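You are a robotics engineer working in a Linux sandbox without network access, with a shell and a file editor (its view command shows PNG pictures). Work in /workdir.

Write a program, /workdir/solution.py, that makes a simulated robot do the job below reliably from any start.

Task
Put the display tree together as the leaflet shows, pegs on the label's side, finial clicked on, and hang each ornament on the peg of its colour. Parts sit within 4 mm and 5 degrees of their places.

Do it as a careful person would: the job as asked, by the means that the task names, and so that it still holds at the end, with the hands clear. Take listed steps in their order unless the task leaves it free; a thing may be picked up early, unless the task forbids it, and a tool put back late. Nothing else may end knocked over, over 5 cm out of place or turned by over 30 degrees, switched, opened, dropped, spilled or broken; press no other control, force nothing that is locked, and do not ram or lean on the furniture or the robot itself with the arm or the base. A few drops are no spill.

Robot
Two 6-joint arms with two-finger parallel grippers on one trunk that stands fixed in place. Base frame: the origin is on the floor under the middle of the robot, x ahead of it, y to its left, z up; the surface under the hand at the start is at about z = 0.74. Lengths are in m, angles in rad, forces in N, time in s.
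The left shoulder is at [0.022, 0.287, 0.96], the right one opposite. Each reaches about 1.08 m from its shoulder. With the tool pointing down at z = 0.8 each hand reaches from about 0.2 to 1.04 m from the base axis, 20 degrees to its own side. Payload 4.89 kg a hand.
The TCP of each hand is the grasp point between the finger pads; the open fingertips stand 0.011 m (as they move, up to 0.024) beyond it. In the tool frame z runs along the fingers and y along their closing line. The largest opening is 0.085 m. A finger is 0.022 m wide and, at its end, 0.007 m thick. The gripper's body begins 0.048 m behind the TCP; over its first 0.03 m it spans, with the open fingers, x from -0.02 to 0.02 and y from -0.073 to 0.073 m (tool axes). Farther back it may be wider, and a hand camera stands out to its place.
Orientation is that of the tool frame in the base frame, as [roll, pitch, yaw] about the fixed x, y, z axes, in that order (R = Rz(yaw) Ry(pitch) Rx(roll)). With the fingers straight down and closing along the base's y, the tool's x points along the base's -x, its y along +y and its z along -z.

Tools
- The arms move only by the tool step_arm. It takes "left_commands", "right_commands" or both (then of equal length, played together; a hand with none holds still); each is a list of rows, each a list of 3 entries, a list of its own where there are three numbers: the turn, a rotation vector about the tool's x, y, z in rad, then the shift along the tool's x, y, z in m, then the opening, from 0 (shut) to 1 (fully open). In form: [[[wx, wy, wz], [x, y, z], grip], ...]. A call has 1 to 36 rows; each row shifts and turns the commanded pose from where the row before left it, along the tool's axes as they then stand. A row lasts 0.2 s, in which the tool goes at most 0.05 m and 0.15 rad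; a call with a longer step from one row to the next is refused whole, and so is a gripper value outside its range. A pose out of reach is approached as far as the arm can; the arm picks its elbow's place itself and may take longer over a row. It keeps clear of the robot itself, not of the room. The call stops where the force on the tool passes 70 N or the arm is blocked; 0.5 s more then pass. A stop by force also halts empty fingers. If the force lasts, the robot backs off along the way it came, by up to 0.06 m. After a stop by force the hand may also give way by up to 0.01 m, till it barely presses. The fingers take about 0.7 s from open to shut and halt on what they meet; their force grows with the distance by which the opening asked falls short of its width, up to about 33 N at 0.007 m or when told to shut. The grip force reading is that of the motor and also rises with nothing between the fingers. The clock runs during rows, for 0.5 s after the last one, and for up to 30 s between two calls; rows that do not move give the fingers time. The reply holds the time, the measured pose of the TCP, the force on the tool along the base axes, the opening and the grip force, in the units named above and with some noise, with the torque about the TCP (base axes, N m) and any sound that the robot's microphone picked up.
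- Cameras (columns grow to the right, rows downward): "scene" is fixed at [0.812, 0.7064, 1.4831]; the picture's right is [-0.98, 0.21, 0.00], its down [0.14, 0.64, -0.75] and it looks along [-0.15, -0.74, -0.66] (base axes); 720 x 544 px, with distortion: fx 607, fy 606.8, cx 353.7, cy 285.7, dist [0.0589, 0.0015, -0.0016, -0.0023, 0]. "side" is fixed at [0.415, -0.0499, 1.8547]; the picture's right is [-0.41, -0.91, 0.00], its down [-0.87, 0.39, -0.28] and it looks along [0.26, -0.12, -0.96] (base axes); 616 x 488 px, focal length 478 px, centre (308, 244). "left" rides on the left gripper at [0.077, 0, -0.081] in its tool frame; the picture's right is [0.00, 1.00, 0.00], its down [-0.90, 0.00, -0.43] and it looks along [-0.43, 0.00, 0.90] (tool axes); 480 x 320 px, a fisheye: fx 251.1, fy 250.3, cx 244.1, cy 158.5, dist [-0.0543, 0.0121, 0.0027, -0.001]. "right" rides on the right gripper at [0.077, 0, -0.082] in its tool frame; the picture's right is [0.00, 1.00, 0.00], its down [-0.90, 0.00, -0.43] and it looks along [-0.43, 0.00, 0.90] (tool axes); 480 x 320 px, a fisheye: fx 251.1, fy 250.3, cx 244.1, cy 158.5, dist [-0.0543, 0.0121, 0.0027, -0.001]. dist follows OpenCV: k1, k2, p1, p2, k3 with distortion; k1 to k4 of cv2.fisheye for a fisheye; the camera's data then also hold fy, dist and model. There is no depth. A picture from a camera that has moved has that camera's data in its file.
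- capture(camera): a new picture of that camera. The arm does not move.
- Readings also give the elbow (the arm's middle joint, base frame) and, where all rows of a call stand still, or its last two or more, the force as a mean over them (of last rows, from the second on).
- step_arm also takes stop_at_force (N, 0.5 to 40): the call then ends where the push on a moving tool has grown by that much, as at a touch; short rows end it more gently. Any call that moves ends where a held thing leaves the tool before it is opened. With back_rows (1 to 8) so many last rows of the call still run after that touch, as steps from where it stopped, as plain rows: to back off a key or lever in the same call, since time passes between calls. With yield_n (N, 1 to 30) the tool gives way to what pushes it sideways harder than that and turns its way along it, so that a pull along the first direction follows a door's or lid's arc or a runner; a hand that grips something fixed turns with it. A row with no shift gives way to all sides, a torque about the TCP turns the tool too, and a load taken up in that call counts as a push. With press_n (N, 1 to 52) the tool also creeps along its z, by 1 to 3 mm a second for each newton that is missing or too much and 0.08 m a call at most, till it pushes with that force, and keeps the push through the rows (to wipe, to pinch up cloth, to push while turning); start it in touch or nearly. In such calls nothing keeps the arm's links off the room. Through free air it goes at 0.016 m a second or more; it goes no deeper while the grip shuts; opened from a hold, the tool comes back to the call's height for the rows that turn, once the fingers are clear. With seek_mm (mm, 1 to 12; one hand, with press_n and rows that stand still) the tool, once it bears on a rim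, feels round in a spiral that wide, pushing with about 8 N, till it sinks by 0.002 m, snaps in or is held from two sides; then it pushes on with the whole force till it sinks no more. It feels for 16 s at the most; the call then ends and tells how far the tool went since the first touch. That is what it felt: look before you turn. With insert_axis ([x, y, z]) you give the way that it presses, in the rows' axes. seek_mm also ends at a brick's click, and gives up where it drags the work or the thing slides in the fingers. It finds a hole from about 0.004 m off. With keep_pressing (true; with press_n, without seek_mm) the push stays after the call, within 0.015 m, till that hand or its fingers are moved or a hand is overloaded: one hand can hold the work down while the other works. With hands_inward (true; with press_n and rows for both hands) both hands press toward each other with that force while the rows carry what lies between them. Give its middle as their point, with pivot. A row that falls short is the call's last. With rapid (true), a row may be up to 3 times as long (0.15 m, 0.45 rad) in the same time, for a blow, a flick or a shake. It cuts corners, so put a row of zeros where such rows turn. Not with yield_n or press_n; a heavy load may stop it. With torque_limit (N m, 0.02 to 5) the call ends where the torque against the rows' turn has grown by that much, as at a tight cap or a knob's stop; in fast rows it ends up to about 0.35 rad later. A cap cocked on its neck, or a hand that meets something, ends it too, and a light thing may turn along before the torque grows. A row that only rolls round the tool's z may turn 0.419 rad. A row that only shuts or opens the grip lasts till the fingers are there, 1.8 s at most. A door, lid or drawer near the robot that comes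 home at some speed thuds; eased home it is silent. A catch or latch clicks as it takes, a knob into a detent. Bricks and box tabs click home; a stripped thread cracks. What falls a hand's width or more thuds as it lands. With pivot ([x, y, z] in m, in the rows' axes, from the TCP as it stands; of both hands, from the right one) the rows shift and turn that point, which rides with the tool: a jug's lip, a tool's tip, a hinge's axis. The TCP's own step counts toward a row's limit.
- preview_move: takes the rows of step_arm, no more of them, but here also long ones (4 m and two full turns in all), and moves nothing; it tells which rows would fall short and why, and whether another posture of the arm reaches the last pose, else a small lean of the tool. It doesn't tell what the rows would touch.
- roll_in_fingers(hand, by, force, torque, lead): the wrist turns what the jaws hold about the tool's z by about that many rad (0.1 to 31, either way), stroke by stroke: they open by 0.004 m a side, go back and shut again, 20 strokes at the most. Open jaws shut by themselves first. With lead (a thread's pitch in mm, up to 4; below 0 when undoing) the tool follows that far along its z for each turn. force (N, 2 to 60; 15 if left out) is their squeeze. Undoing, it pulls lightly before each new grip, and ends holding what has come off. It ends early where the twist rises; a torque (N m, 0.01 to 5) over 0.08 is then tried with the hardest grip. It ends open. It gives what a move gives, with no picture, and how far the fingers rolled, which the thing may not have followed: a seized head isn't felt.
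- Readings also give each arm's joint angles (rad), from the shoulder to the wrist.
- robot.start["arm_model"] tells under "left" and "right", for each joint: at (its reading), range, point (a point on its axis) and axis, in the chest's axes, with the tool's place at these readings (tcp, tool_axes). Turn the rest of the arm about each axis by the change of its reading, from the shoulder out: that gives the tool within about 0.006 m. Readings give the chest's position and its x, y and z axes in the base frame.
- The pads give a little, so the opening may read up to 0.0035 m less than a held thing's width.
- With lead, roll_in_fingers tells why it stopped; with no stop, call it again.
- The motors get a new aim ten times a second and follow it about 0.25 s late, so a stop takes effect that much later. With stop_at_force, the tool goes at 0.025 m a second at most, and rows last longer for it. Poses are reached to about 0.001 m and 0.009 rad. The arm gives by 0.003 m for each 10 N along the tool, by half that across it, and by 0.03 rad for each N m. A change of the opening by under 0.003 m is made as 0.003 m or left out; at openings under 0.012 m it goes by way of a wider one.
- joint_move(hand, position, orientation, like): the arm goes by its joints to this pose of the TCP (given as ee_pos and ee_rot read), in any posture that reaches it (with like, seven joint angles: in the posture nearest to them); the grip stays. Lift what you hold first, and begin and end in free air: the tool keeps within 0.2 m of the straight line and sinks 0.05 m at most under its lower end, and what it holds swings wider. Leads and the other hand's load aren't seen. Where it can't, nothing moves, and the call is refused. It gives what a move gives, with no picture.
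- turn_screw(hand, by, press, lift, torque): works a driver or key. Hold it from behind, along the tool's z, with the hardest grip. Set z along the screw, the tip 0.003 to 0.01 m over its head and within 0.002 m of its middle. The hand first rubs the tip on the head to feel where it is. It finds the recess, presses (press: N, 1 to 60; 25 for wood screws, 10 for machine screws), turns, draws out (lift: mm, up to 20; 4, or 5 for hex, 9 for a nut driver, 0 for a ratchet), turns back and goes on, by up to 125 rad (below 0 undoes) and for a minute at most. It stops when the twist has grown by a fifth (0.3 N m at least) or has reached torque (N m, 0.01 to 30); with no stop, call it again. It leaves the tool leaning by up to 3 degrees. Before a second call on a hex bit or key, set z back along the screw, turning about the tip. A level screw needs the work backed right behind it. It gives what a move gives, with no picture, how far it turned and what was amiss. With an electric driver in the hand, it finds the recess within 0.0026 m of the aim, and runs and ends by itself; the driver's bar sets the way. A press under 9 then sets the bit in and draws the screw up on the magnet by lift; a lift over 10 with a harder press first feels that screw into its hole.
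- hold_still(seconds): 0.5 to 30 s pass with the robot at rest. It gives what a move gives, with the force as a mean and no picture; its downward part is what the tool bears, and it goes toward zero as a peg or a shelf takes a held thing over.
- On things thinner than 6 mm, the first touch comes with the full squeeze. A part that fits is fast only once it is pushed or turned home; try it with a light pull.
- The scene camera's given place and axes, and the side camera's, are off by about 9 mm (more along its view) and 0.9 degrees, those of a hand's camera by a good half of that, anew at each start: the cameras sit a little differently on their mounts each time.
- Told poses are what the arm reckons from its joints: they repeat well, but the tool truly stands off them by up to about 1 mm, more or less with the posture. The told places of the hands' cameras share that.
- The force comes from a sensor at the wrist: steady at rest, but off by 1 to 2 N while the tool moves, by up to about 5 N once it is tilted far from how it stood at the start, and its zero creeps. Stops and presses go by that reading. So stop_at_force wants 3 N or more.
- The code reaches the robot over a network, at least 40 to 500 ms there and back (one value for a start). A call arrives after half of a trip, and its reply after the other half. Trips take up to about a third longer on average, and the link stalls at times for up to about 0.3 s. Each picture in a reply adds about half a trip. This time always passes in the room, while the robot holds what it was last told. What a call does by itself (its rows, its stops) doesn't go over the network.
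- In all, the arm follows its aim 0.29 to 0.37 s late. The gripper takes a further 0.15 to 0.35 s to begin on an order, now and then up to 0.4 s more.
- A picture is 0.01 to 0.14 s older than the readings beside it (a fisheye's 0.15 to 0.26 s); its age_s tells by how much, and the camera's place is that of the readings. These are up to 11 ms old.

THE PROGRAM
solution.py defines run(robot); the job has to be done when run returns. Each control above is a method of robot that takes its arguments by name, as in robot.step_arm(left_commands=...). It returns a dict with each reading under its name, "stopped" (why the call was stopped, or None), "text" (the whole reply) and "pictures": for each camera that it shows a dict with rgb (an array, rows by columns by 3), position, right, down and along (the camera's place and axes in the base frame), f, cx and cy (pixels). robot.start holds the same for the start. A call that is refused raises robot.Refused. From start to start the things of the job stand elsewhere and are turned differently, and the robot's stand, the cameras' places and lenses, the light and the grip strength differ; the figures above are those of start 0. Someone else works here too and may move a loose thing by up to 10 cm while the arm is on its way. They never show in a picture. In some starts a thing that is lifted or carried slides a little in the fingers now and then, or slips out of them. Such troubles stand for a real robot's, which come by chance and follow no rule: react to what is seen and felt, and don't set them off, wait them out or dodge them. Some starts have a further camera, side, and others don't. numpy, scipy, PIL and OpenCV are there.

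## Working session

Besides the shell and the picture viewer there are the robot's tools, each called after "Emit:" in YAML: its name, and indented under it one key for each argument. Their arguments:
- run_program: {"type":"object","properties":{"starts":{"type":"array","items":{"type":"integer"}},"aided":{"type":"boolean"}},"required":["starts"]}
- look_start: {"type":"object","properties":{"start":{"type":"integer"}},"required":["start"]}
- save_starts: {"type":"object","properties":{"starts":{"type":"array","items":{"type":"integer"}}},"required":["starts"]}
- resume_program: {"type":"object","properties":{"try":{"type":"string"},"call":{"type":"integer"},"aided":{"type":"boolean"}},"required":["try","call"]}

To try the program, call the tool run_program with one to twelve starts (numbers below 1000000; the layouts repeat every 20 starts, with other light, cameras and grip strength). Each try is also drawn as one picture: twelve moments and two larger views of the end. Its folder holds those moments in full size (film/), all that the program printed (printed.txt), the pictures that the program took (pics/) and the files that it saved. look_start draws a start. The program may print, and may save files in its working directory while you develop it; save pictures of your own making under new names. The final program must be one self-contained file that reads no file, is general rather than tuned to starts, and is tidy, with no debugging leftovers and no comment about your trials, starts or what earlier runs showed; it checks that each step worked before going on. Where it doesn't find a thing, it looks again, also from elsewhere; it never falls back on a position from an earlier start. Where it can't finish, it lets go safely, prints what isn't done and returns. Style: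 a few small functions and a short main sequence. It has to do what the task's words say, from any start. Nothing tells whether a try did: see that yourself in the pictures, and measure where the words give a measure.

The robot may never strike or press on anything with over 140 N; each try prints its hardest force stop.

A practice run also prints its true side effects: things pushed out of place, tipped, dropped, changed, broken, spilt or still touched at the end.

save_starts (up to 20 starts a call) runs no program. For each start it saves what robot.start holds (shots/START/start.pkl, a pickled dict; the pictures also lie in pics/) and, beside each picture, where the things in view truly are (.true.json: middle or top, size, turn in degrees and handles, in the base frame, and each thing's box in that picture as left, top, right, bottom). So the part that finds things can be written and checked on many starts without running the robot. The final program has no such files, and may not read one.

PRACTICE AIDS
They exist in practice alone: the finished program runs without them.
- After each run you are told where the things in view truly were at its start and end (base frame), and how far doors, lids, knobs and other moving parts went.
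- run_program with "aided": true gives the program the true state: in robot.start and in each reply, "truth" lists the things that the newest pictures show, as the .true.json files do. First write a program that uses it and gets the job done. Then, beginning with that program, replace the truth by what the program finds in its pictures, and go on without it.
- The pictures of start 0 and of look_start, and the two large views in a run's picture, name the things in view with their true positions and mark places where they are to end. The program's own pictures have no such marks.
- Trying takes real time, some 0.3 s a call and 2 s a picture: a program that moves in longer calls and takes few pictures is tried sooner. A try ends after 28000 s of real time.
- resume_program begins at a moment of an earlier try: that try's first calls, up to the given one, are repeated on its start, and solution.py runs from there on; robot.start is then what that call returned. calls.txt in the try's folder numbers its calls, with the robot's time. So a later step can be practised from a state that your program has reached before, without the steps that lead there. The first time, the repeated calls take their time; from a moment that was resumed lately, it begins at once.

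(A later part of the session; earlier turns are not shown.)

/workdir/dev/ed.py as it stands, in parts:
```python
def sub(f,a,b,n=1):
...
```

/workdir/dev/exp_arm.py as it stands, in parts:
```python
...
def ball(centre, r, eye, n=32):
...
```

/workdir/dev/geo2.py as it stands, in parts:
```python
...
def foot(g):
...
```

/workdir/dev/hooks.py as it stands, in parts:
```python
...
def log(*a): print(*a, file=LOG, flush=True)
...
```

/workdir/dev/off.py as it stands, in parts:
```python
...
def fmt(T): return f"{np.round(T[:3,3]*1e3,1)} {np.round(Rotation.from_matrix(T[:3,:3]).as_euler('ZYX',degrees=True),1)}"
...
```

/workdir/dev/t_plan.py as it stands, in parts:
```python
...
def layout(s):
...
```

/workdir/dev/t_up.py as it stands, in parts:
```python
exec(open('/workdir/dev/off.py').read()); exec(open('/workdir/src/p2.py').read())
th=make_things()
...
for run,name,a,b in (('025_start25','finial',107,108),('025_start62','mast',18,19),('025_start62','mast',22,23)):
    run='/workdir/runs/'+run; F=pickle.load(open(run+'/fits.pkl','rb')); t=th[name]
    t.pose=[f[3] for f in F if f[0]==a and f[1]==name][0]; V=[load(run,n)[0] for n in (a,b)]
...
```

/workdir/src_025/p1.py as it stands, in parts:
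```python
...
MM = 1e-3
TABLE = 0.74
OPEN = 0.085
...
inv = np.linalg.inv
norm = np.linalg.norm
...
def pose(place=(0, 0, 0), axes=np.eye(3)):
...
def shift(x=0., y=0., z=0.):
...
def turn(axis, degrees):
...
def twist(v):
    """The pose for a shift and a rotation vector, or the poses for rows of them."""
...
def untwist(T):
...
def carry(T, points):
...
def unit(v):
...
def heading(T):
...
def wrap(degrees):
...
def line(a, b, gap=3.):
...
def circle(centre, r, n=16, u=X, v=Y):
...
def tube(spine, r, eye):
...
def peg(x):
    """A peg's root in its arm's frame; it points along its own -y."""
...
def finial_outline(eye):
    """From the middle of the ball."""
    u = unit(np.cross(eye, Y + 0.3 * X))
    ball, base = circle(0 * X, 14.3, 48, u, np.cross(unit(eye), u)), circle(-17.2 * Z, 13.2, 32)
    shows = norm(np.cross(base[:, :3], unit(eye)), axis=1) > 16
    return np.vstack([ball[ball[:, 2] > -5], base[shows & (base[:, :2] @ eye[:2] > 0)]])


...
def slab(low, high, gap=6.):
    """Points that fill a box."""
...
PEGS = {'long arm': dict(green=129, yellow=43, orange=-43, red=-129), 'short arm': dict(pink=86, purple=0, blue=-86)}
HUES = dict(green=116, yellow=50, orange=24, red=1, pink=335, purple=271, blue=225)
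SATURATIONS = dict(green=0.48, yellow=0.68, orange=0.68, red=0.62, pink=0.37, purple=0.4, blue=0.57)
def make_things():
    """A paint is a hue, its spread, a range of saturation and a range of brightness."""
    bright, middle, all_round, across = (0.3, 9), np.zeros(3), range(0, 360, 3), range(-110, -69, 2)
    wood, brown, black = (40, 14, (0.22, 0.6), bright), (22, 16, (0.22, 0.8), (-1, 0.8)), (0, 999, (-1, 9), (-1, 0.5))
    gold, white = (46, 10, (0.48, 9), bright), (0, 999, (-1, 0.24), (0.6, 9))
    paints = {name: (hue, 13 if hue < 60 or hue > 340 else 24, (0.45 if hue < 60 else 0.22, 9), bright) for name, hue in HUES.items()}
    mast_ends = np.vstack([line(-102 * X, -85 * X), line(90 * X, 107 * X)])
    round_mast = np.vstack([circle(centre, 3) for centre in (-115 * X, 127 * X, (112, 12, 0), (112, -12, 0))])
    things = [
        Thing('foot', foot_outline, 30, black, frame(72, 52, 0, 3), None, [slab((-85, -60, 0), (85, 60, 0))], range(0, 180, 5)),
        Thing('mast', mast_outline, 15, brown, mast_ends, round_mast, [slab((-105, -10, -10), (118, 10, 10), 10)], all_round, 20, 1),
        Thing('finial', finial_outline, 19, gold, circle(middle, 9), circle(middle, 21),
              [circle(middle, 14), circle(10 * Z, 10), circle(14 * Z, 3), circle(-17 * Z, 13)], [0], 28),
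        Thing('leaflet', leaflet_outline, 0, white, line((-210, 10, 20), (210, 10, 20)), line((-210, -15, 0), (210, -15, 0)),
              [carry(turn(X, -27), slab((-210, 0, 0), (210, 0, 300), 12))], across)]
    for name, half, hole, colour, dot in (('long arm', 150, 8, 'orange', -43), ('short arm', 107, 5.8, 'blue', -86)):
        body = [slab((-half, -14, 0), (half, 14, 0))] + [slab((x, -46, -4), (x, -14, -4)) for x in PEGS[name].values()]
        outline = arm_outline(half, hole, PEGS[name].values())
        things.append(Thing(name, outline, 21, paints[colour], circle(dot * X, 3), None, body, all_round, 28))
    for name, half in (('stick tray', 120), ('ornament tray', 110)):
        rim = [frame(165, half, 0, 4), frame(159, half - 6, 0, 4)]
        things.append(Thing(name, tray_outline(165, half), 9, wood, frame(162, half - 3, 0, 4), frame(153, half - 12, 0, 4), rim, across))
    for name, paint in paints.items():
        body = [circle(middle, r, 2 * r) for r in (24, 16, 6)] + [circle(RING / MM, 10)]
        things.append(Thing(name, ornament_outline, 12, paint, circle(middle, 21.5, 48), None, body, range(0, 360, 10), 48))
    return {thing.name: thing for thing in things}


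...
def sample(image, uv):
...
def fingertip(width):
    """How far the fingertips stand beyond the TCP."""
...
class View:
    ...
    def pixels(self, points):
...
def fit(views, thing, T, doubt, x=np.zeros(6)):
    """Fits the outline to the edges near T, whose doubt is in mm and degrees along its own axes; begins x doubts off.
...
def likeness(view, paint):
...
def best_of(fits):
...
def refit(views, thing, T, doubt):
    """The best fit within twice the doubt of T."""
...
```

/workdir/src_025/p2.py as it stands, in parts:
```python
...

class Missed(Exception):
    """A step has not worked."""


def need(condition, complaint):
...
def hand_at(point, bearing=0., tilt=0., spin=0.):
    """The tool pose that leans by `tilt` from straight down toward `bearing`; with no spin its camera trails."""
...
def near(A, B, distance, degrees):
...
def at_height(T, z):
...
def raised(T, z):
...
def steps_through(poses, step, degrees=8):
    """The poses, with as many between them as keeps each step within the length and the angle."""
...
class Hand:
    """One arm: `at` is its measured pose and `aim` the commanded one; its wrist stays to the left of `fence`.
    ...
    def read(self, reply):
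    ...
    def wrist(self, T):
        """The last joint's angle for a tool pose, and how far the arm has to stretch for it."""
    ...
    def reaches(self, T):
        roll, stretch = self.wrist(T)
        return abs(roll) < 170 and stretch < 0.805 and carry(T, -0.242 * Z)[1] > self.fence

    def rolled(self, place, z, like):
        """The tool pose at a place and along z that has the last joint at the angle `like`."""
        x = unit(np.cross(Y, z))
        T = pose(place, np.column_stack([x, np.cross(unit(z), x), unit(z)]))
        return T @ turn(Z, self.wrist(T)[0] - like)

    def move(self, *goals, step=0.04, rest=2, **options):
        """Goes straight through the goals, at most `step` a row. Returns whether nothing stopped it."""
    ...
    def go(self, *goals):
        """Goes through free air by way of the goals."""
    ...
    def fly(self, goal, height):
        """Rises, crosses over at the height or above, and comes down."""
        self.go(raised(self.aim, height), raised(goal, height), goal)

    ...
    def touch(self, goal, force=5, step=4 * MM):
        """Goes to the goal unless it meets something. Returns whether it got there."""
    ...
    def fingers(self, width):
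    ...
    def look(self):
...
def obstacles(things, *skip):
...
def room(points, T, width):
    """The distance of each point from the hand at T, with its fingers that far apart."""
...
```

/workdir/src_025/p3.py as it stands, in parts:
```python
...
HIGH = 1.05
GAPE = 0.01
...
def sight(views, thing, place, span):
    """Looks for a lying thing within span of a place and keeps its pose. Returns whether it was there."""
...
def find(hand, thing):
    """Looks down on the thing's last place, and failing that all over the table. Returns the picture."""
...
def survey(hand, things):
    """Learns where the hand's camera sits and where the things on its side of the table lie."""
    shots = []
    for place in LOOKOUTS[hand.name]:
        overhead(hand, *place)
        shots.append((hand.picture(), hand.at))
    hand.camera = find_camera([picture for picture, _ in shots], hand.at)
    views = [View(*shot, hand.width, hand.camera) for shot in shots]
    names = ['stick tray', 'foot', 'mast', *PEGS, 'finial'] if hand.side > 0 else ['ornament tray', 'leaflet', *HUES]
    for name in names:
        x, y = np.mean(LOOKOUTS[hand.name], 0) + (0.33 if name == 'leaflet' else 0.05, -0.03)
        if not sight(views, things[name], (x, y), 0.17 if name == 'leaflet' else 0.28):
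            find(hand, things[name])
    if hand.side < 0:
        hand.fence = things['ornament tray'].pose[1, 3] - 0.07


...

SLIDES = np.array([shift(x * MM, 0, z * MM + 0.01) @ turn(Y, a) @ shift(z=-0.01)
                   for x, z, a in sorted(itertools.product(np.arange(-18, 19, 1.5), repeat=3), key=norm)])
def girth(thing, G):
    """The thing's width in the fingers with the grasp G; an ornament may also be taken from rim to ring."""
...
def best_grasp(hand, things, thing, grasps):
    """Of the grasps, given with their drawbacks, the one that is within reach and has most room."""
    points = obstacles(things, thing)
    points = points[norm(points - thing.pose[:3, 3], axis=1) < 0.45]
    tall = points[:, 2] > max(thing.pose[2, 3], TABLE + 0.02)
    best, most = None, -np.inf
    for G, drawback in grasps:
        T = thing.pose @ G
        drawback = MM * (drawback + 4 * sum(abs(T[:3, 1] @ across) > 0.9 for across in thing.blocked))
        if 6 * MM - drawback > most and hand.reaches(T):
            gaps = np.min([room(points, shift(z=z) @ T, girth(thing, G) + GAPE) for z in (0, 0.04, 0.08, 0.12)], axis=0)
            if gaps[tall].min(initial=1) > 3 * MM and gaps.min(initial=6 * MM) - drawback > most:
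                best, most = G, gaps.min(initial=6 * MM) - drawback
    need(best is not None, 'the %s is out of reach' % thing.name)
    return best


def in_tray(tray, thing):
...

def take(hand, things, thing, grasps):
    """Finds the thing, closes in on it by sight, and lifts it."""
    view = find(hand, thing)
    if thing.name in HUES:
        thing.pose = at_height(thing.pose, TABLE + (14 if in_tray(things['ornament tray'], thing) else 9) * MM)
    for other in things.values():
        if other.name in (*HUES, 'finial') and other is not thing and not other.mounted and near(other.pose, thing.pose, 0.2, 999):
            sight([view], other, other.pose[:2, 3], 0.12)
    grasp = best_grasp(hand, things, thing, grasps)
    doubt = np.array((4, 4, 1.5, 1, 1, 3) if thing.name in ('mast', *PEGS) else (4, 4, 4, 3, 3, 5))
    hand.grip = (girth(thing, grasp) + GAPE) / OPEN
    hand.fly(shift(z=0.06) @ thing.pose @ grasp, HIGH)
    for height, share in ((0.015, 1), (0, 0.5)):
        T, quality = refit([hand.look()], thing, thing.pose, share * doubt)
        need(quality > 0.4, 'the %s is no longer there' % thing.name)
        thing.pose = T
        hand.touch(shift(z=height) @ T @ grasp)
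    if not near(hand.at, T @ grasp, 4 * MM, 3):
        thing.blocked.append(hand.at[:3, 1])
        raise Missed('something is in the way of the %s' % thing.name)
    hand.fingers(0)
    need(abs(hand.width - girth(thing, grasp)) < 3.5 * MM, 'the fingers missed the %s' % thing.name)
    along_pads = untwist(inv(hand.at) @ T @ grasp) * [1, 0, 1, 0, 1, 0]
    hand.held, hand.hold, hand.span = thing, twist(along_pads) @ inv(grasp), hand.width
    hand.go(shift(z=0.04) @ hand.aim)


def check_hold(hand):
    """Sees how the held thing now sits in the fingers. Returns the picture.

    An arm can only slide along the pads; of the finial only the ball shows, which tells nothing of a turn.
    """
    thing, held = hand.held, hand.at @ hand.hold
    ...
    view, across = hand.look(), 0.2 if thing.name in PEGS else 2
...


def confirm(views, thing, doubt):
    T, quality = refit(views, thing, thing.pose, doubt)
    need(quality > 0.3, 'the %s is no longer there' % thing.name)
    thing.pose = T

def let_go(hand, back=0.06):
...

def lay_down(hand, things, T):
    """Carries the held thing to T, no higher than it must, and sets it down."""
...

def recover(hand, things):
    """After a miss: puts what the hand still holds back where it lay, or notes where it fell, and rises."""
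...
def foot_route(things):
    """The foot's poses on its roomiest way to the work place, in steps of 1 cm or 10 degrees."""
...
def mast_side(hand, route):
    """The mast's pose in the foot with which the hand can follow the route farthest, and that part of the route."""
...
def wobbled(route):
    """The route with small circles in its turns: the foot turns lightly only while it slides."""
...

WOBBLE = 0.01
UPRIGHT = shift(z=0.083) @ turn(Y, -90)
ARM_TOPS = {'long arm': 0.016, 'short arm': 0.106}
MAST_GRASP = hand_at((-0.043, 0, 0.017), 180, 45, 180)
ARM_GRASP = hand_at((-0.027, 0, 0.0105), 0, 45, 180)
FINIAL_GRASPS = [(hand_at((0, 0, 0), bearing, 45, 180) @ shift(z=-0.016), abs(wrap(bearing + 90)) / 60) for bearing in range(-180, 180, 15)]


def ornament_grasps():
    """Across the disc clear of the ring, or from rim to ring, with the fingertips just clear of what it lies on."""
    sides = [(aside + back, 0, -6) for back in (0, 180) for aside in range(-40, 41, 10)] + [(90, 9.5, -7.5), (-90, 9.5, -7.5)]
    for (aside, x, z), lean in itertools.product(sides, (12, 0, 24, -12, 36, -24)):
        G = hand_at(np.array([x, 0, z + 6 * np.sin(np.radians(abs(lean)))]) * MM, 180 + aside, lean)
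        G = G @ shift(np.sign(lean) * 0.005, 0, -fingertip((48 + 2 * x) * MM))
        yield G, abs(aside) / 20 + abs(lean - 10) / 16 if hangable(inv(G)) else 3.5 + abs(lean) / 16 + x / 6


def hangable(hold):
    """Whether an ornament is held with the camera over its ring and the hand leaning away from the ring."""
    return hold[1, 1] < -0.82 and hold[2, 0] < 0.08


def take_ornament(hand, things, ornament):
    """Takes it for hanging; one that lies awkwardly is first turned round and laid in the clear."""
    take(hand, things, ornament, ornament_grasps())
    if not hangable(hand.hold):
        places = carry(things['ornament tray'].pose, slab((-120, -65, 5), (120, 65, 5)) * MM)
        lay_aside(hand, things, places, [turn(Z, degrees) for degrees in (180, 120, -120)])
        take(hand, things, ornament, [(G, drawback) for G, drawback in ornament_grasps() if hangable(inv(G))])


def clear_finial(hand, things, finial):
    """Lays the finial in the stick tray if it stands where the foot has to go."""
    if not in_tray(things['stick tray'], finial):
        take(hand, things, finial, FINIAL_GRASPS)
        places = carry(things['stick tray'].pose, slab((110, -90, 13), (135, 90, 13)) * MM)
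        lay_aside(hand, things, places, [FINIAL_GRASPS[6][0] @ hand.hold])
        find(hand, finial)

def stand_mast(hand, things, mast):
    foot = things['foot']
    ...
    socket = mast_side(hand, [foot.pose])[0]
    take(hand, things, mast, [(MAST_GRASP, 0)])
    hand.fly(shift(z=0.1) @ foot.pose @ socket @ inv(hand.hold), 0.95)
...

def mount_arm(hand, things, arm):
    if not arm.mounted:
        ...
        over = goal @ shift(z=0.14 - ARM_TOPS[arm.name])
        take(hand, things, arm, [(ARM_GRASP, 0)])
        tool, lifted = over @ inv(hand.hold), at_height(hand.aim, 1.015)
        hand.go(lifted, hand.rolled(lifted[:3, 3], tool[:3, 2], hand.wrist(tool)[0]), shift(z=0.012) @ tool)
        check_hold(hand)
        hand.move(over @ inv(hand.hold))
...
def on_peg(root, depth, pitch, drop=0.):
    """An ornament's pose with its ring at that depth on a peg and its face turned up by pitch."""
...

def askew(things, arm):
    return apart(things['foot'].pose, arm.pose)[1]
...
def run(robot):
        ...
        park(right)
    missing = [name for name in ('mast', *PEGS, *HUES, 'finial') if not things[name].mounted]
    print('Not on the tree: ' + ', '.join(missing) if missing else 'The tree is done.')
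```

View /workdir/view/a.png

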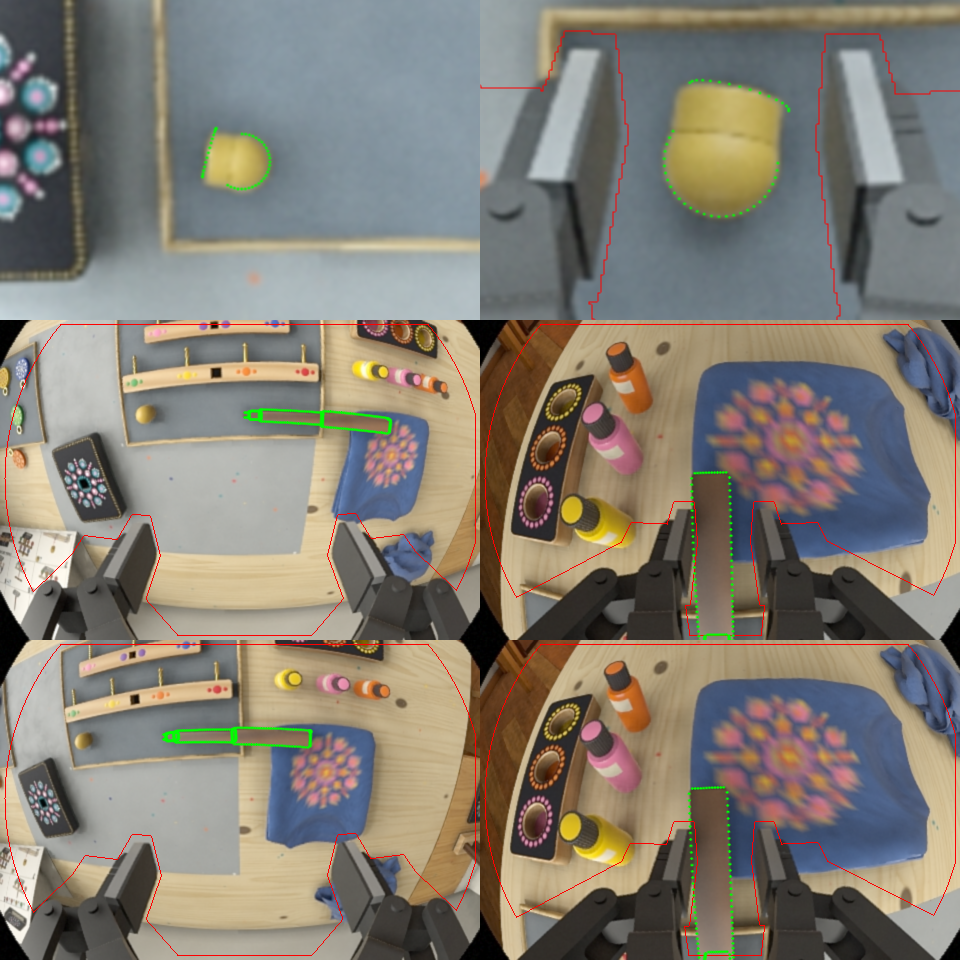

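```bash
cd /workdir && cat dev/ed.py && cat > /tmp/e1.py <<'E'
exec(open('/workdir/dev/ed.py').read())
sub(p1,'''    ball, base = circle(0 * X, 14.3, 48, u, np.cross(unit(eye), u)), circle(-17.2 * Z, 13.2, 32)
    shows = norm(np.cross(base[:, :3], unit(eye)), axis=1) > 16
    return np.vstack([ball[ball[:, 2] > -5], base[shows & (base[:, :2] @ eye[:2] > 0)]])
''','''    ball, rim = circle(0 * X, 14.3, 48, u, np.cross(unit(eye), u)), circle(-17.2 * Z, 13.2, 32)
    base = np.vstack([rim[rim[:, :2] @ eye[:2] > 0], tube(line(-16 * Z, -8 * Z, 1.5), 13.2, eye)])
    return np.vstack([ball[ball[:, 2] > -5], base[norm(np.cross(base[:, :3], unit(eye)), axis=1) > 16]])
''')
sub(p2,'''    def rolled(self, place, z, like):''','''    def drawn_in(self, T):
        """The pose, moved toward the robot as far as the arm's length demands."""
        poses = (shift(-0.01 * k) @ T for k in range(15))
        return next((P for P in poses if self.wrist(P)[1] < STRETCH), T)

    def rolled(self, place, z, like):''')
sub(p2,'stretch < 0.805 and','stretch < STRETCH and')
sub(p2,'''class Missed(Exception):''','''STRETCH = 0.805


class Missed(Exception):''')
sub(p2,'self.go(raised(self.aim, height), raised(goal, height), goal)','self.go(self.drawn_in(raised(self.aim, height)), self.drawn_in(raised(goal, height)), goal)')

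sub(p3,'''        if 6 * MM - drawback > most and hand.reaches(T):''','''        upright = abs(T[2, 1]) < 0.25 and carry(T, HAND_CORNERS)[:, 2].min() > TABLE + 0.01
        if 6 * MM - drawback > most and upright and hand.reaches(T):''')
sub(p3,'''SLIDES = np.array(''','''HAND_CORNERS = np.array([(102, 0, -70), (-55, 0, -75)]) * MM
SLIDES = np.array(''')
s=open(p3).read()
a,b=s.index('def take(hand'),s.index('def check_hold')
s=s[:a]+'''def tumbled(views, thing):
    """The best pose for a thing that may be propped up on something or, if it is the finial, lie on its side."""
    if thing.name == 'finial':
        poses = [pose(thing.pose[:3, 3]) @ turn(Z, degrees) @ turn(Y, 87) for degrees in range(0, 360, 15)]
        return best_of(fit(views, thing, T, (4, 4, 4, 8, 1, 0.1)) for T in poses)[0]
    T = refit(views, thing, shift(z=0.012) @ thing.pose, (6, 6, 9, 4, 6, 2))[0]
    return refit(views, thing, T, (3, 3, 3, 3, 2, 1))[0]


def close_in(hand, things, thing, grasps, far_view=None):
    """Takes the open fingers round the thing, by sight. Returns the grasp."""
    grasp = best_grasp(hand, things, thing, grasps)
    doubt = np.array((4, 4, 1.5, 1, 1, 3) if thing.name in STICKS else (4, 4, 4, 3, 3, 5 if thing.name in HUES else 0.1))
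    hand.grip = (girth(thing, grasp) + GAPE) / OPEN
    hand.fly(shift(z=0.06) @ thing.pose @ grasp, HIGH)
    view = hand.look()
    T, quality = refit([view], thing, thing.pose, doubt)
    if far_view and quality < 0.75:
        other, better = fit([view], thing, tumbled([far_view, view], thing), doubt / 2)
        if better > max(quality + 0.12, 0.55):
            thing.pose = other
            return close_in(hand, things, thing, grasps)
    need(quality > 0.4, 'the %s is no longer there' % thing.name)
    thing.pose = T
    hand.touch(shift(z=0.015) @ thing.pose @ grasp)
    confirm([hand.look()], thing, doubt / 2, 0.4)
    hand.touch(thing.pose @ grasp)
    if not near(hand.at, thing.pose @ grasp, 4 * MM, 3):
        thing.blocked.append(hand.at[:3, 1])
        raise Missed('something is in the way of the %s' % thing.name)
    return grasp


def take(hand, things, thing, grasps):
    """Finds the thing and lifts it. Returns the grasp."""
    view = find(hand, thing)
    if thing.name in HUES:
        thing.pose = at_height(thing.pose, TABLE + (14 if in_tray(things['ornament tray'], thing) else 9) * MM)
    for other in things.values():
        if other.name in (*HUES, 'finial') and other is not thing and not other.mounted and near(other.pose, thing.pose, 0.2, 999):
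            sight([view], other, other.pose[:2, 3], 0.12)
    grasp = close_in(hand, things, thing, grasps, view)
    hand.fingers(0)
    need(abs(hand.width - girth(thing, grasp)) < 3.5 * MM, 'the fingers missed the %s' % thing.name)
    along_pads = untwist(inv(hand.at) @ thing.pose @ grasp) * [1, 0, 1, 0, 1, 0]
    hand.held, hand.hold, hand.span = thing, twist(along_pads) @ inv(grasp), hand.width
    hand.go(shift(z=0.04) @ hand.aim)
    return grasp


def fetch(hand, things, thing, good, spare):
    """Takes the thing with a good grasp; one that lies awkwardly is first laid in the clear with a spare one."""
    grasp = take(hand, things, thing, good + spare)
    if any(grasp is G for G, _ in spare):
        lay_aside(hand, things)
        take(hand, things, thing, good)


'''+s[b:]
a,b=s.index('def lay_down'),s.index('def recover')
s=s[:a]+'''def bring(hand, things, T):
    """Carries the held thing to T, no higher than it must."""
    goal, points = T @ inv(hand.hold), obstacles(things, hand.held)
    for height in (0.81, 0.87, 0.93, 1.02):
        way = hand.way(raised(hand.aim, height), raised(goal, height))
        load = np.vstack([carry(tool @ hand.hold, hand.held.body) for tool in way])
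        gaps = [KDTree(points).query(load)[0].min(), load[:, 2].min() - TABLE] + [room(points, tool, hand.width).min() for tool in way]
        if min(gaps) > 0.02:
            break
    hand.fly(goal, height)


def lay_down(hand, things, T):
    bring(hand, things, shift(z=0.015) @ T)
    hand.touch(shift(z=-0.008) @ T @ inv(hand.hold), 4, 2 * MM)
    let_go(hand)


def lay_aside(hand, things):
    """Lays the held thing the right way up at the freest place in its tray, turned as suits the hand."""
    thing, tray = hand.held, things['stick tray' if hand.side > 0 else 'ornament tray']
    points = obstacles(things, thing)
    turns = [-90] if thing.name in STICKS else [180, 120, -120] if thing.name in HUES else [0, -90, 90, 180]
    places, others = carry(tray.pose, slab((-132, -80, 0), (132, 80, 0), 11) * MM), KDTree(points[:, :2])
    options = [(shift(x, y, TABLE + thing.rest + 2 * MM) @ turn(Z, degrees), 5 * MM * k) for k, degrees in enumerate(turns) for x, y, _ in places]
    gaps = [others.query(carry(T, thing.body)[:, :2])[0].min() for T, _ in options]
    for gap, (T, _) in sorted(zip(gaps, options), key=lambda option: option[1][1] - option[0]):
        if gap > 4 * MM and hand.reaches(T @ inv(hand.hold)) and room(points, T @ inv(hand.hold), hand.span + GAPE).min() > 3 * MM:
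            return lay_down(hand, things, T)
    raise Missed('there is no place for the %s' % thing.name)


'''+s[b:]
a,b=s.index('WOBBLE = 0.01'),s.index('def stand_mast')
s=s[:a]+'''WOBBLE = 0.01
UPRIGHT = shift(z=0.083) @ turn(Y, -90)
ARM_TOPS = {'long arm': 0.016, 'short arm': 0.106}
MAST_GRASP = hand_at((-0.043, 0, 0.017), 180, 45, 180)
ARM_GRASP = hand_at((-0.027, 0, 0.0105), 0, 45, 180)


def stick_grasps(good, middle):
    """The good grasp, and as spare ones a steeper one and both turned round about the middle."""
    steep = shift(z=1.5 * MM) @ good @ turn(Y, 15) @ turn(Z, 180)
    round_about = shift(middle) @ turn(Z, 180) @ shift(-middle)
    return [(good, 0)], [(round_about @ good, 10), (steep, 11), (round_about @ steep, 11)]


def finial_grasps():
    """Good ones, from any side with the camera on top, and spare ones for standing it up."""
    good = [(hand_at((0, 0, 0), bearing, 45, 180) @ shift(z=-0.016), abs(wrap(bearing + 90)) / 60) for bearing in range(-180, 180, 15)]
    return good, [(hand_at((0, 0, 0), 0, 40) @ shift(z=-0.016), 10)]


def ornament_grasps(root):
    """Across the disc clear of the ring, or from rim to ring, with the fingertips just clear of what it lies on.

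    The good ones have the camera over the ring and the hand leaning away from it, and let the hand reach the peg.
    """


def clear_finial(hand, things, finial):
    """Lays the finial in the stick tray if it stands where the foot has to go."""
    if not in_tray(things['stick tray'], finial):
        fetch(hand, things, finial, *finial_grasps())
        lay_aside(hand, things)
        find(hand, finial)


'''+s[b:]
s=s.replace('''def ornament_grasps(root):
    """Across the disc clear of the ring, or from rim to ring, with the fingertips just clear of what it lies on.

    The good ones have the camera over the ring and the hand leaning away from it, and let the hand reach the peg.
    """
''','''def ornament_grasps(hand, root):
    """Across the disc clear of the ring, or from rim to ring, with the fingertips just clear of what it lies on.

    The good ones have the camera over the ring, lean away from the ring, and let the hand reach the peg at `root`.
    """
    sides = [(aside + back, 0, -6) for back in (0, 180) for aside in range(-40, 41, 10)] + [(90, 9.5, -7.5), (-90, 9.5, -7.5)]
    good, spare = [], []
    for (aside, x, z), lean in itertools.product(sides, (12, 0, 24, -12, 36, -24)):
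        G = hand_at(np.array([x, 0, z + 6 * np.sin(np.radians(abs(lean)))]) * MM, 180 + aside, lean)
        G = G @ shift(np.sign(lean) * 0.005, 0, -fingertip((48 + 2 * x) * MM))
        if abs(aside) <= 30 and lean >= 0 and hand.reaches(on_peg(root, 0.03, pitch_for(G)) @ G):
            good.append((G, abs(aside) / 20 + abs(lean - 10) / 16))
        else:
            spare.append((G, 3.5 + abs(lean) / 16 + x / 6))
    return good, spare
''')
open(p3,'w').write(s)
sub(p3,'''def confirm(views, thing, doubt):
    T, quality = refit(views, thing, thing.pose, doubt)
    need(quality > 0.3,''','''def confirm(views, thing, doubt, least=0.3):
    T, quality = refit(views, thing, thing.pose, doubt)
    need(quality > least,''')
sub(p1,'''HUES = dict(''','''STICKS = ('mast', *PEGS)
HUES = dict(''')
sub(p3,"['stick tray', 'foot', 'mast', *PEGS, 'finial']","['stick tray', 'foot', *STICKS, 'finial']")
sub(p3,"for name in ('mast', *PEGS, *HUES, 'finial')","for name in (*STICKS, *HUES, 'finial')")
sub(p3,"take(hand, things, mast, [(MAST_GRASP, 0)])","fetch(hand, things, mast, *stick_grasps(MAST_GRASP, -0.05))")
sub(p3,'''def mount_arm(hand, things, arm):''','''def swing_round(hand, things):
    """Turns the held arm level over its tray, the way that the wrist can, till it is nearly in line with the foot."""
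    x, y = things['stick tray'].pose[:2, 3]
    headings = np.linspace((heading(hand.at @ hand.hold) + 25) % 360 - 385, -330, 10)
    tools = [hand.drawn_in(shift(x, y + 0.05, 0.88) @ turn(Z, degrees) @ inv(hand.hold)) for degrees in headings]
    bring(hand, things, tools[0] @ hand.hold)
    hand.go(*tools[1:])


def mount_arm(hand, things, arm):''')
sub(p3,'''        take(hand, things, arm, [(ARM_GRASP, 0)])
        tool, lifted = over @ inv(hand.hold), at_height(hand.aim, 1.015)
        hand.go(lifted, hand.rolled(lifted[:3, 3], tool[:3, 2], hand.wrist(tool)[0]), shift(z=0.012) @ tool)
''','''        fetch(hand, things, arm, *stick_grasps(ARM_GRASP, 0))
        swing_round(hand, things)
        hand.fly(shift(z=0.012) @ over @ inv(hand.hold), 1.015)
''')
sub(p3,'''def askew(things, arm):''','''def pitch_for(grasp):
    """How far to turn an ornament's face up for hanging it, so that the hand comes from above."""
    return np.clip(22 + np.degrees(np.arcsin(grasp[0, 2])), 5, 40)


def askew(things, arm):''')
sub(p3,'''        take_ornament(hand, things, ornament)
        pitch = np.clip(22 + np.degrees(np.arcsin(hand.hold[2, 0])), 5, 40)
''','''        fetch(hand, things, ornament, *ornament_grasps(hand, arm.pose @ at_peg))
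        pitch = pitch_for(inv(hand.hold))
''')
sub(p3,'''    take(hand, things, finial, FINIAL_GRASPS)
    upright = pose(axes=(FINIAL_GRASPS[6][0] @ hand.hold)[:3, :3])
''','''    fetch(hand, things, finial, *finial_grasps())
    upright = pose(axes=(hand_at((0, 0, 0), -90, 45, 180) @ hand.hold)[:3, :3])
''')
E
python3 /tmp/e1.py && cat > /tmp/t.py <<'E'
exec(open('/workdir/dev/t_plan.py').read().split('def job')[0])
for G,_ in sum(stick_grasps(ARM_GRASP,0),[])+sum(stick_grasps(MAST_GRASP,-.05),[]): print(np.round(G[:3,3]*1e3,1),'z',np.round(G[:3,2],2),'x',np.round(G[:3,0],2),'tips',np.round(carry(G,[(.011,0,.024),(-.011,0,.024)])*1e3,1).tolist(),np.round(carry(G,HAND_CORNERS)[:,2]*1e3))
E
python3 /tmp/t.py
```

```text
def sub(f,a,b,n=1):
    s=open(f).read(); assert s.count(a)==n,(s.count(a),a); open(f,'w').write(s.replace(a,b))
p1,p2,p3=['/workdir/src/p%d.py'%k for k in (1,2,3)]
[-27.    0.   10.5] z [ 0.71  0.   -0.71] x [0.71 0.   0.71] tips [[-2.3, 0.0, 1.3], [-17.8, -0.0, -14.2]] [132.  25.]
[27.  -0.  10.5] z [-0.71  0.   -0.71] x [-0.71 -0.    0.71] tips [[2.3, -0.0, 1.3], [17.8, -0.0, -14.2]] [132.  25.]
[-27.   0.  12.] z [ 0.87  0.   -0.5 ] x [-0.5  -0.   -0.87] tips [[-11.7, -0.0, -9.5], [-0.7, 0.0, 9.5]] [-41.  97.]
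[27. -0. 12.] z [-0.87  0.   -0.5 ] x [ 0.5   0.   -0.87] tips [[11.7, 0.0, -9.5], [0.7, -0.0, 9.5]] [-41.  97.]
[-43.   0.  17.] z [-0.71  0.   -0.71] x [-0.71 -0.    0.71] tips [[-67.7, 0.0, 7.8], [-52.2, 0.0, -7.7]] [139.  31.]
[-57.   0.  17.] z [ 0.71 -0.   -0.71] x [ 0.71 -0.    0.71] tips [[-32.3, -0.0, 7.8], [-47.8, -0.0, -7.7]] [139.  31.]
[-43.    0.   18.5] z [-0.87  0.   -0.5 ] x [ 0.5   0.   -0.87] tips [[-58.3, 0.0, -3.0], [-69.3, -0.0, 16.0]] [-35. 104.]
[-57.    0.   18.5] z [ 0.87 -0.   -0.5 ] x [-0.5  -0.   -0.87] tips [[-41.7, -0.0, -3.0], [-30.7, -0.0, 16.0]] [-35. 104.]
```

```bash
cd /workdir && sed -i 's/good @ turn(Y, 15) @ turn(Z, 180)/good @ turn(Y, -15) @ turn(Z, 180)/' src/p3.py && python3 /tmp/t.py && cat > dev/t_plan2.py <<'E'
exec(open('/workdir/dev/t_plan.py').read().split('def job')[0])
def lay_down(h,t,T): h.held.pose=T
def pick(H,th,o,gs,out):
    good,spare=gs
    try: G=best_grasp(H,th,o,good+spare)
    except Missed: out.append(o.name+' NONE'); return None
    if any(G is S for S,_ in spare):
        H.held,H.hold,H.span=o,inv(G),girth(o,G); lay_aside(H,th); out.append('%s RELAID %s'%(o.name,fmt(inv(th['stick tray' if H.side>0 else 'ornament tray'].pose)@o.pose)))
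        G=best_grasp(H,th,o,good)
    r=min(room(obstacles(th,o),shift(z=z)@o.pose@G,girth(o,G)+.01).min() for z in (0,.05,.12))
    if r<.003: out.append('%s r%.0f'%(o.name,r*1e3))
    return G
def job(s):
    th=layout(s); L,R=Hand(Rb,'left'),Hand(Rb,'right'); R.fence=th['ornament tray'].pose[1,3]-.07; out=[]
    f=th['finial']; tray=th['stick tray'].pose; f.pose=pose(f.pose[:3,3])
    if not in_tray(th['stick tray'],f):
        G=pick(L,th,f,finial_grasps(),out); L.held,L.hold,L.span=f,inv(G),.028; t0=time.time(); lay_aside(L,th)
        out.append('fin at %s h%.0f (%.1fs)'%(np.round(carry(inv(tray),f.pose[:3,3])[:2]*1e3),heading(f.pose@G@turn(Y,-90)),time.time()-t0))
    pick(L,th,th['mast'],stick_grasps(MAST_GRASP,-.05),out)
    for i in range(6):
        route=foot_route(th); F=th['foot']
        if all(near(F.pose,T,.025,15) for T in route) and abs(heading(F.pose))<9: break
        sock,part=mast_side(L,route); pts=obstacles(th,F,th['mast']); low=pts[pts[:,2]<.78]
        gap=min(norm(np.maximum(np.abs(carry(inv(T),low)[:,:2])-[.085,.06],0),axis=1).min() for T in wobbled(part))
        out.append('gap %.0f'%(gap*1e3)); F.pose=part[-1]
    F=th['foot'].pose; out.append('S %.3f %.3f %.0f'%(F[0,3],F[1,3],heading(F)))
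    th['mast'].pose=F@UPRIGHT
    for a in PEGS:
        arm=th[a]; pick(L,th,arm,stick_grasps(ARM_GRASP,0),out)
        tools=[L.drawn_in(shift(tray[0,3],tray[1,3]+.05,.88)@turn(Z,d)@ARM_GRASP) for d in np.linspace(-90,-330,10)]
        if not all(map(L.reaches,tools)): out.append('SWING')
        r=min(room(obstacles(th,arm),T,.028).min() for T in tools)
        if r<.06: out.append('swing room %.0f'%(r*1e3))
        arm.pose=F@shift(z=ARM_TOPS[a]+.083)
        for T in (arm.pose@ARM_GRASP,at_height(arm.pose,1.0)@ARM_GRASP):
            if not L.reaches(T): out.append(a+' UNREACH')
        for c,x in PEGS[a].items():
            o=th[c]; gs=ornament_grasps(R,arm.pose@peg(x))
            if len(gs[0])<28: out.append('%s %d good'%(c,len(gs[0])))
            G=pick(R,th,o,gs,out); o.pose=on_peg(arm.pose@peg(x),.015,0)
    pick(L,th,f,finial_grasps(),out)
    return s,out
if __name__=='__main__':
    for s,o in Pool(2).map(job,range(20)): print(s,'; '.join(o))
E
python3 dev/t_plan2.py
```

```text
[-27.    0.   10.5] z [ 0.71  0.   -0.71] x [0.71 0.   0.71] tips [[-2.3, 0.0, 1.3], [-17.8, -0.0, -14.2]] [132.  25.]
[27.  -0.  10.5] z [-0.71  0.   -0.71] x [-0.71 -0.    0.71] tips [[2.3, -0.0, 1.3], [17.8, -0.0, -14.2]] [132.  25.]
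[-27.   0.  12.] z [ 0.5  -0.   -0.87] x [-0.87 -0.   -0.5 ] tips [[-24.5, -0.0, -14.3], [-5.5, 0.0, -3.3]] [ 22. 104.]
[27. -0. 12.] z [-0.5   0.   -0.87] x [ 0.87  0.   -0.5 ] tips [[24.5, 0.0, -14.3], [5.5, -0.0, -3.3]] [ 22. 104.]
[-43.   0.  17.] z [-0.71  0.   -0.71] x [-0.71 -0.    0.71] tips [[-67.7, 0.0, 7.8], [-52.2, 0.0, -7.7]] [139.  31.]
[-57.   0.  17.] z [ 0.71 -0.   -0.71] x [ 0.71 -0.    0.71] tips [[-32.3, -0.0, 7.8], [-47.8, -0.0, -7.7]] [139.  31.]
[-43.    0.   18.5] z [-0.5   0.   -0.87] x [ 0.87  0.   -0.5 ] tips [[-45.5, 0.0, -7.8], [-64.5, 0.0, 3.2]] [ 28. 111.]
[-57.    0.   18.5] z [ 0.5  -0.   -0.87] x [-0.87 -0.   -0.5 ] tips [[-54.5, -0.0, -7.8], [-35.5, -0.0, 3.2]] [ 28. 111.]
0 fin at [121.  80.] h-90 (0.1s); gap 18; S 0.758 -0.062 1; green 27 good
1 gap 26; S 0.706 -0.028 4
2 fin at [121.  80.] h-90 (0.1s); gap 29; S 0.744 -0.032 -0; green 27 good; pink RELAID [-11.    5.3   5.5] [-90.   0.   0.]
3 fin at [121.  80.] h-90 (0.1s); gap 21; S 0.766 -0.021 1; green 26 good; pink 27 good; pink RELAID [11.   5.3  5.5] [-150.    0.    0.]
4 fin at [121.  80.] h-90 (0.1s); gap 25; S 0.768 -0.084 -1; green 27 good; orange RELAID [-33.   26.7   5.5] [-93.   0.   0.]
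5 fin at [121.  80.] h-90 (0.1s); gap 6; gap 20; S 0.775 -0.095 3; green 25 good; green RELAID [-110.    48.     5.5] [-90.   0.   0.]; pink 27 good
6 fin at [121.  69.] h30 (0.1s); gap 8; gap 9; S 0.775 -0.080 0; green 26 good; pink 27 good
7 fin at [121.  80.] h-90 (0.1s); gap 25; S 0.657 -0.075 0
8 gap 29; S 0.754 -0.113 2; green 27 good
9 fin at [121.  80.] h-90 (0.1s); gap 11; S 0.674 -0.134 0; pink RELAID [22.   5.3  5.5] [-93.   0.   0.]
10 fin at [121.  80.] h-90 (0.1s); gap 25; S 0.773 -0.129 1; green 26 good; pink 27 good
11 gap 23; S 0.748 -0.038 3; green 27 good
12 fin at [121.  80.] h-90 (0.1s); gap 28; gap 24; S 0.723 -0.047 -1
13 fin at [121.  69.] h-120 (0.1s); gap 28; S 0.773 -0.084 2; green 25 good; pink 27 good
14 fin at [121.  69.] h-105 (0.1s); gap 20; gap 21; S 0.725 -0.024 -2; green RELAID [ 0.  48.   5.5] [-90.   0.   0.]; orange RELAID [-44.   16.    5.5] [-90.   0.   0.]; pink RELAID [11.   5.3  5.5] [-150.    0.    0.]
15 fin at [121.  80.] h-90 (0.1s); gap 24; S 0.774 -0.030 0; green 25 good; pink 27 good
16 gap 24; S 0.766 -0.028 0; green 27 good
17 gap 27; S 0.725 -0.028 2; pink RELAID [11.   5.3  5.5] [-156.    0.    0.]
18 gap 21; S 0.775 -0.080 0; green 26 good; pink 27 good
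19 fin at [121.  80.] h-90 (0.1s); gap 18; S 0.773 -0.074 3; green 25 good; pink 27 good; pink RELAID [11.   5.3  5.5] [-153.    0.    0.]
```

```bash
cd /workdir && cat > dev/t_dot.py <<'E'
exec(open('/workdir/dev/off.py').read())
th=make_things(); import collections
R=collections.defaultdict(list)
for run in sorted(glob.glob('/workdir/runs/02[2345]_*')):
    F=pickle.load(open(run+'/fits.pkl','rb'))
    for n,name,T,P,q,d in F:
        if name in PEGS and tuple(d)==(3,3,2,.5,.5,4):
            v,dd=load(run,n); t=dd['truth'].get(name.replace(' arm',' peg arm'))
            if t is None: continue
            bad=t['tilt']>90 or norm(np.array(t['centre'][:2])-P[:2,3])>.03
            for c,x in PEGS[name].items():
                if x==0: continue
                pts=circle(x*X,3)[:,:3]*MM
                for flip in (0,):
                    R[name,c,bad].append(sample(likeness(v,th[c].paint),v.pixels(carry(P,pts))[None]).mean())
for k in sorted(R): print(k,len(R[k]),np.round(np.sort(R[k])[:5],2),np.round(np.sort(R[k])[-3:],2))
E
python3 dev/t_dot.py
```

```text
('long arm', 'green', np.False_) 72 [0.92 0.94 0.94 0.94 0.95] [1. 1. 1.]
('long arm', 'green', True) 6 [0. 0. 0. 0. 0.] [0. 0. 0.]
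('long arm', 'orange', np.False_) 72 [0.98 0.98 1.   1.   1.  ] [1. 1. 1.]
('long arm', 'orange', True) 6 [0.44 0.6  0.68 0.68 0.69] [0.68 0.69 0.77]
('long arm', 'red', np.False_) 72 [0.98 0.99 0.99 0.99 0.99] [1. 1. 1.]
('long arm', 'red', True) 6 [0. 0. 0. 0. 0.] [0. 0. 0.]
('long arm', 'yellow', np.False_) 72 [0.86 0.87 0.9  0.97 0.97] [1. 1. 1.]
('long arm', 'yellow', True) 6 [0. 0. 0. 0. 0.] [0.  0.  0.2]
('short arm', 'blue', np.False_) 76 [0.93 0.94 0.98 0.99 0.99] [1. 1. 1.]
('short arm', 'pink', np.False_) 76 [0.44 0.54 0.55 0.61 0.69] [1. 1. 1.]
```

```bash
cd /workdir && python3 - <<'E'
exec(open('/workdir/dev/ed.py').read())
sub(p1,"('long arm', 150, 8, 'orange', -43)","('long arm', 150, 8, 'yellow', 43)")
E
cat > dev/drops.py <<'E'


_move2, _take, LIFTS = Hand.move, take, {}
def take(hand, things, thing, grasps):
    hand.rng = getattr(hand, 'rng', None) or np.random.default_rng(int(abs(hand.robot.start['left_ee_pos'][0]) * 1e4) + int(hand.robot.start['pictures']['left']['rgb'].sum()) + hand.side)
    hand.drop = None
    G = _take(hand, things, thing, grasps)
    LIFTS[thing.name] = LIFTS.get(thing.name, 0) + 1
    if LIFTS[thing.name] == 1 and hand.rng.random() < DROPS.get(thing.name, DROPS['other']):
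        hand.drop = int(hand.rng.uniform(0, ROWS.get(thing.name, 25)))
    return G
def move2(self, *goals, **kw):
    if getattr(self, 'drop', None) is not None and self.held and goals and 'stop_at_force' not in kw:
        path = steps_through([self.aim, *goals], .04)[1:]
        if len(path) <= self.drop: self.drop -= len(path)
        else:
            k, self.drop = self.drop, None
            _move2(self, *path[:k + 1]); log('!! DROP', self.held.name, fmt(self.at @ self.hold)); print('DROP', self.held.name, fmt(self.at @ self.hold))
            self.fingers(self.width + .008); self.move(rest=3); self.width = 0.; self.held.pose, self.held = at_height(self.at @ self.hold, TABLE + self.held.rest), None
            raise Missed('dropped')
    return _move2(self, *goals, **kw)
Hand.move = move2
E
cat > dev/drops_cfg.py <<'E'
DROPS = {'other': 0., 'mast': .6, 'long arm': .8, 'short arm': .8, 'finial': .8}
ROWS = {'mast': 28, 'long arm': 60, 'short arm': 60, 'finial': 12}
E
./build.sh src/p1.py src/p2.py src/p3.py dev/hooks.py dev/drops.py dev/drops_cfg.py
```

```text
1264 solution.py
```

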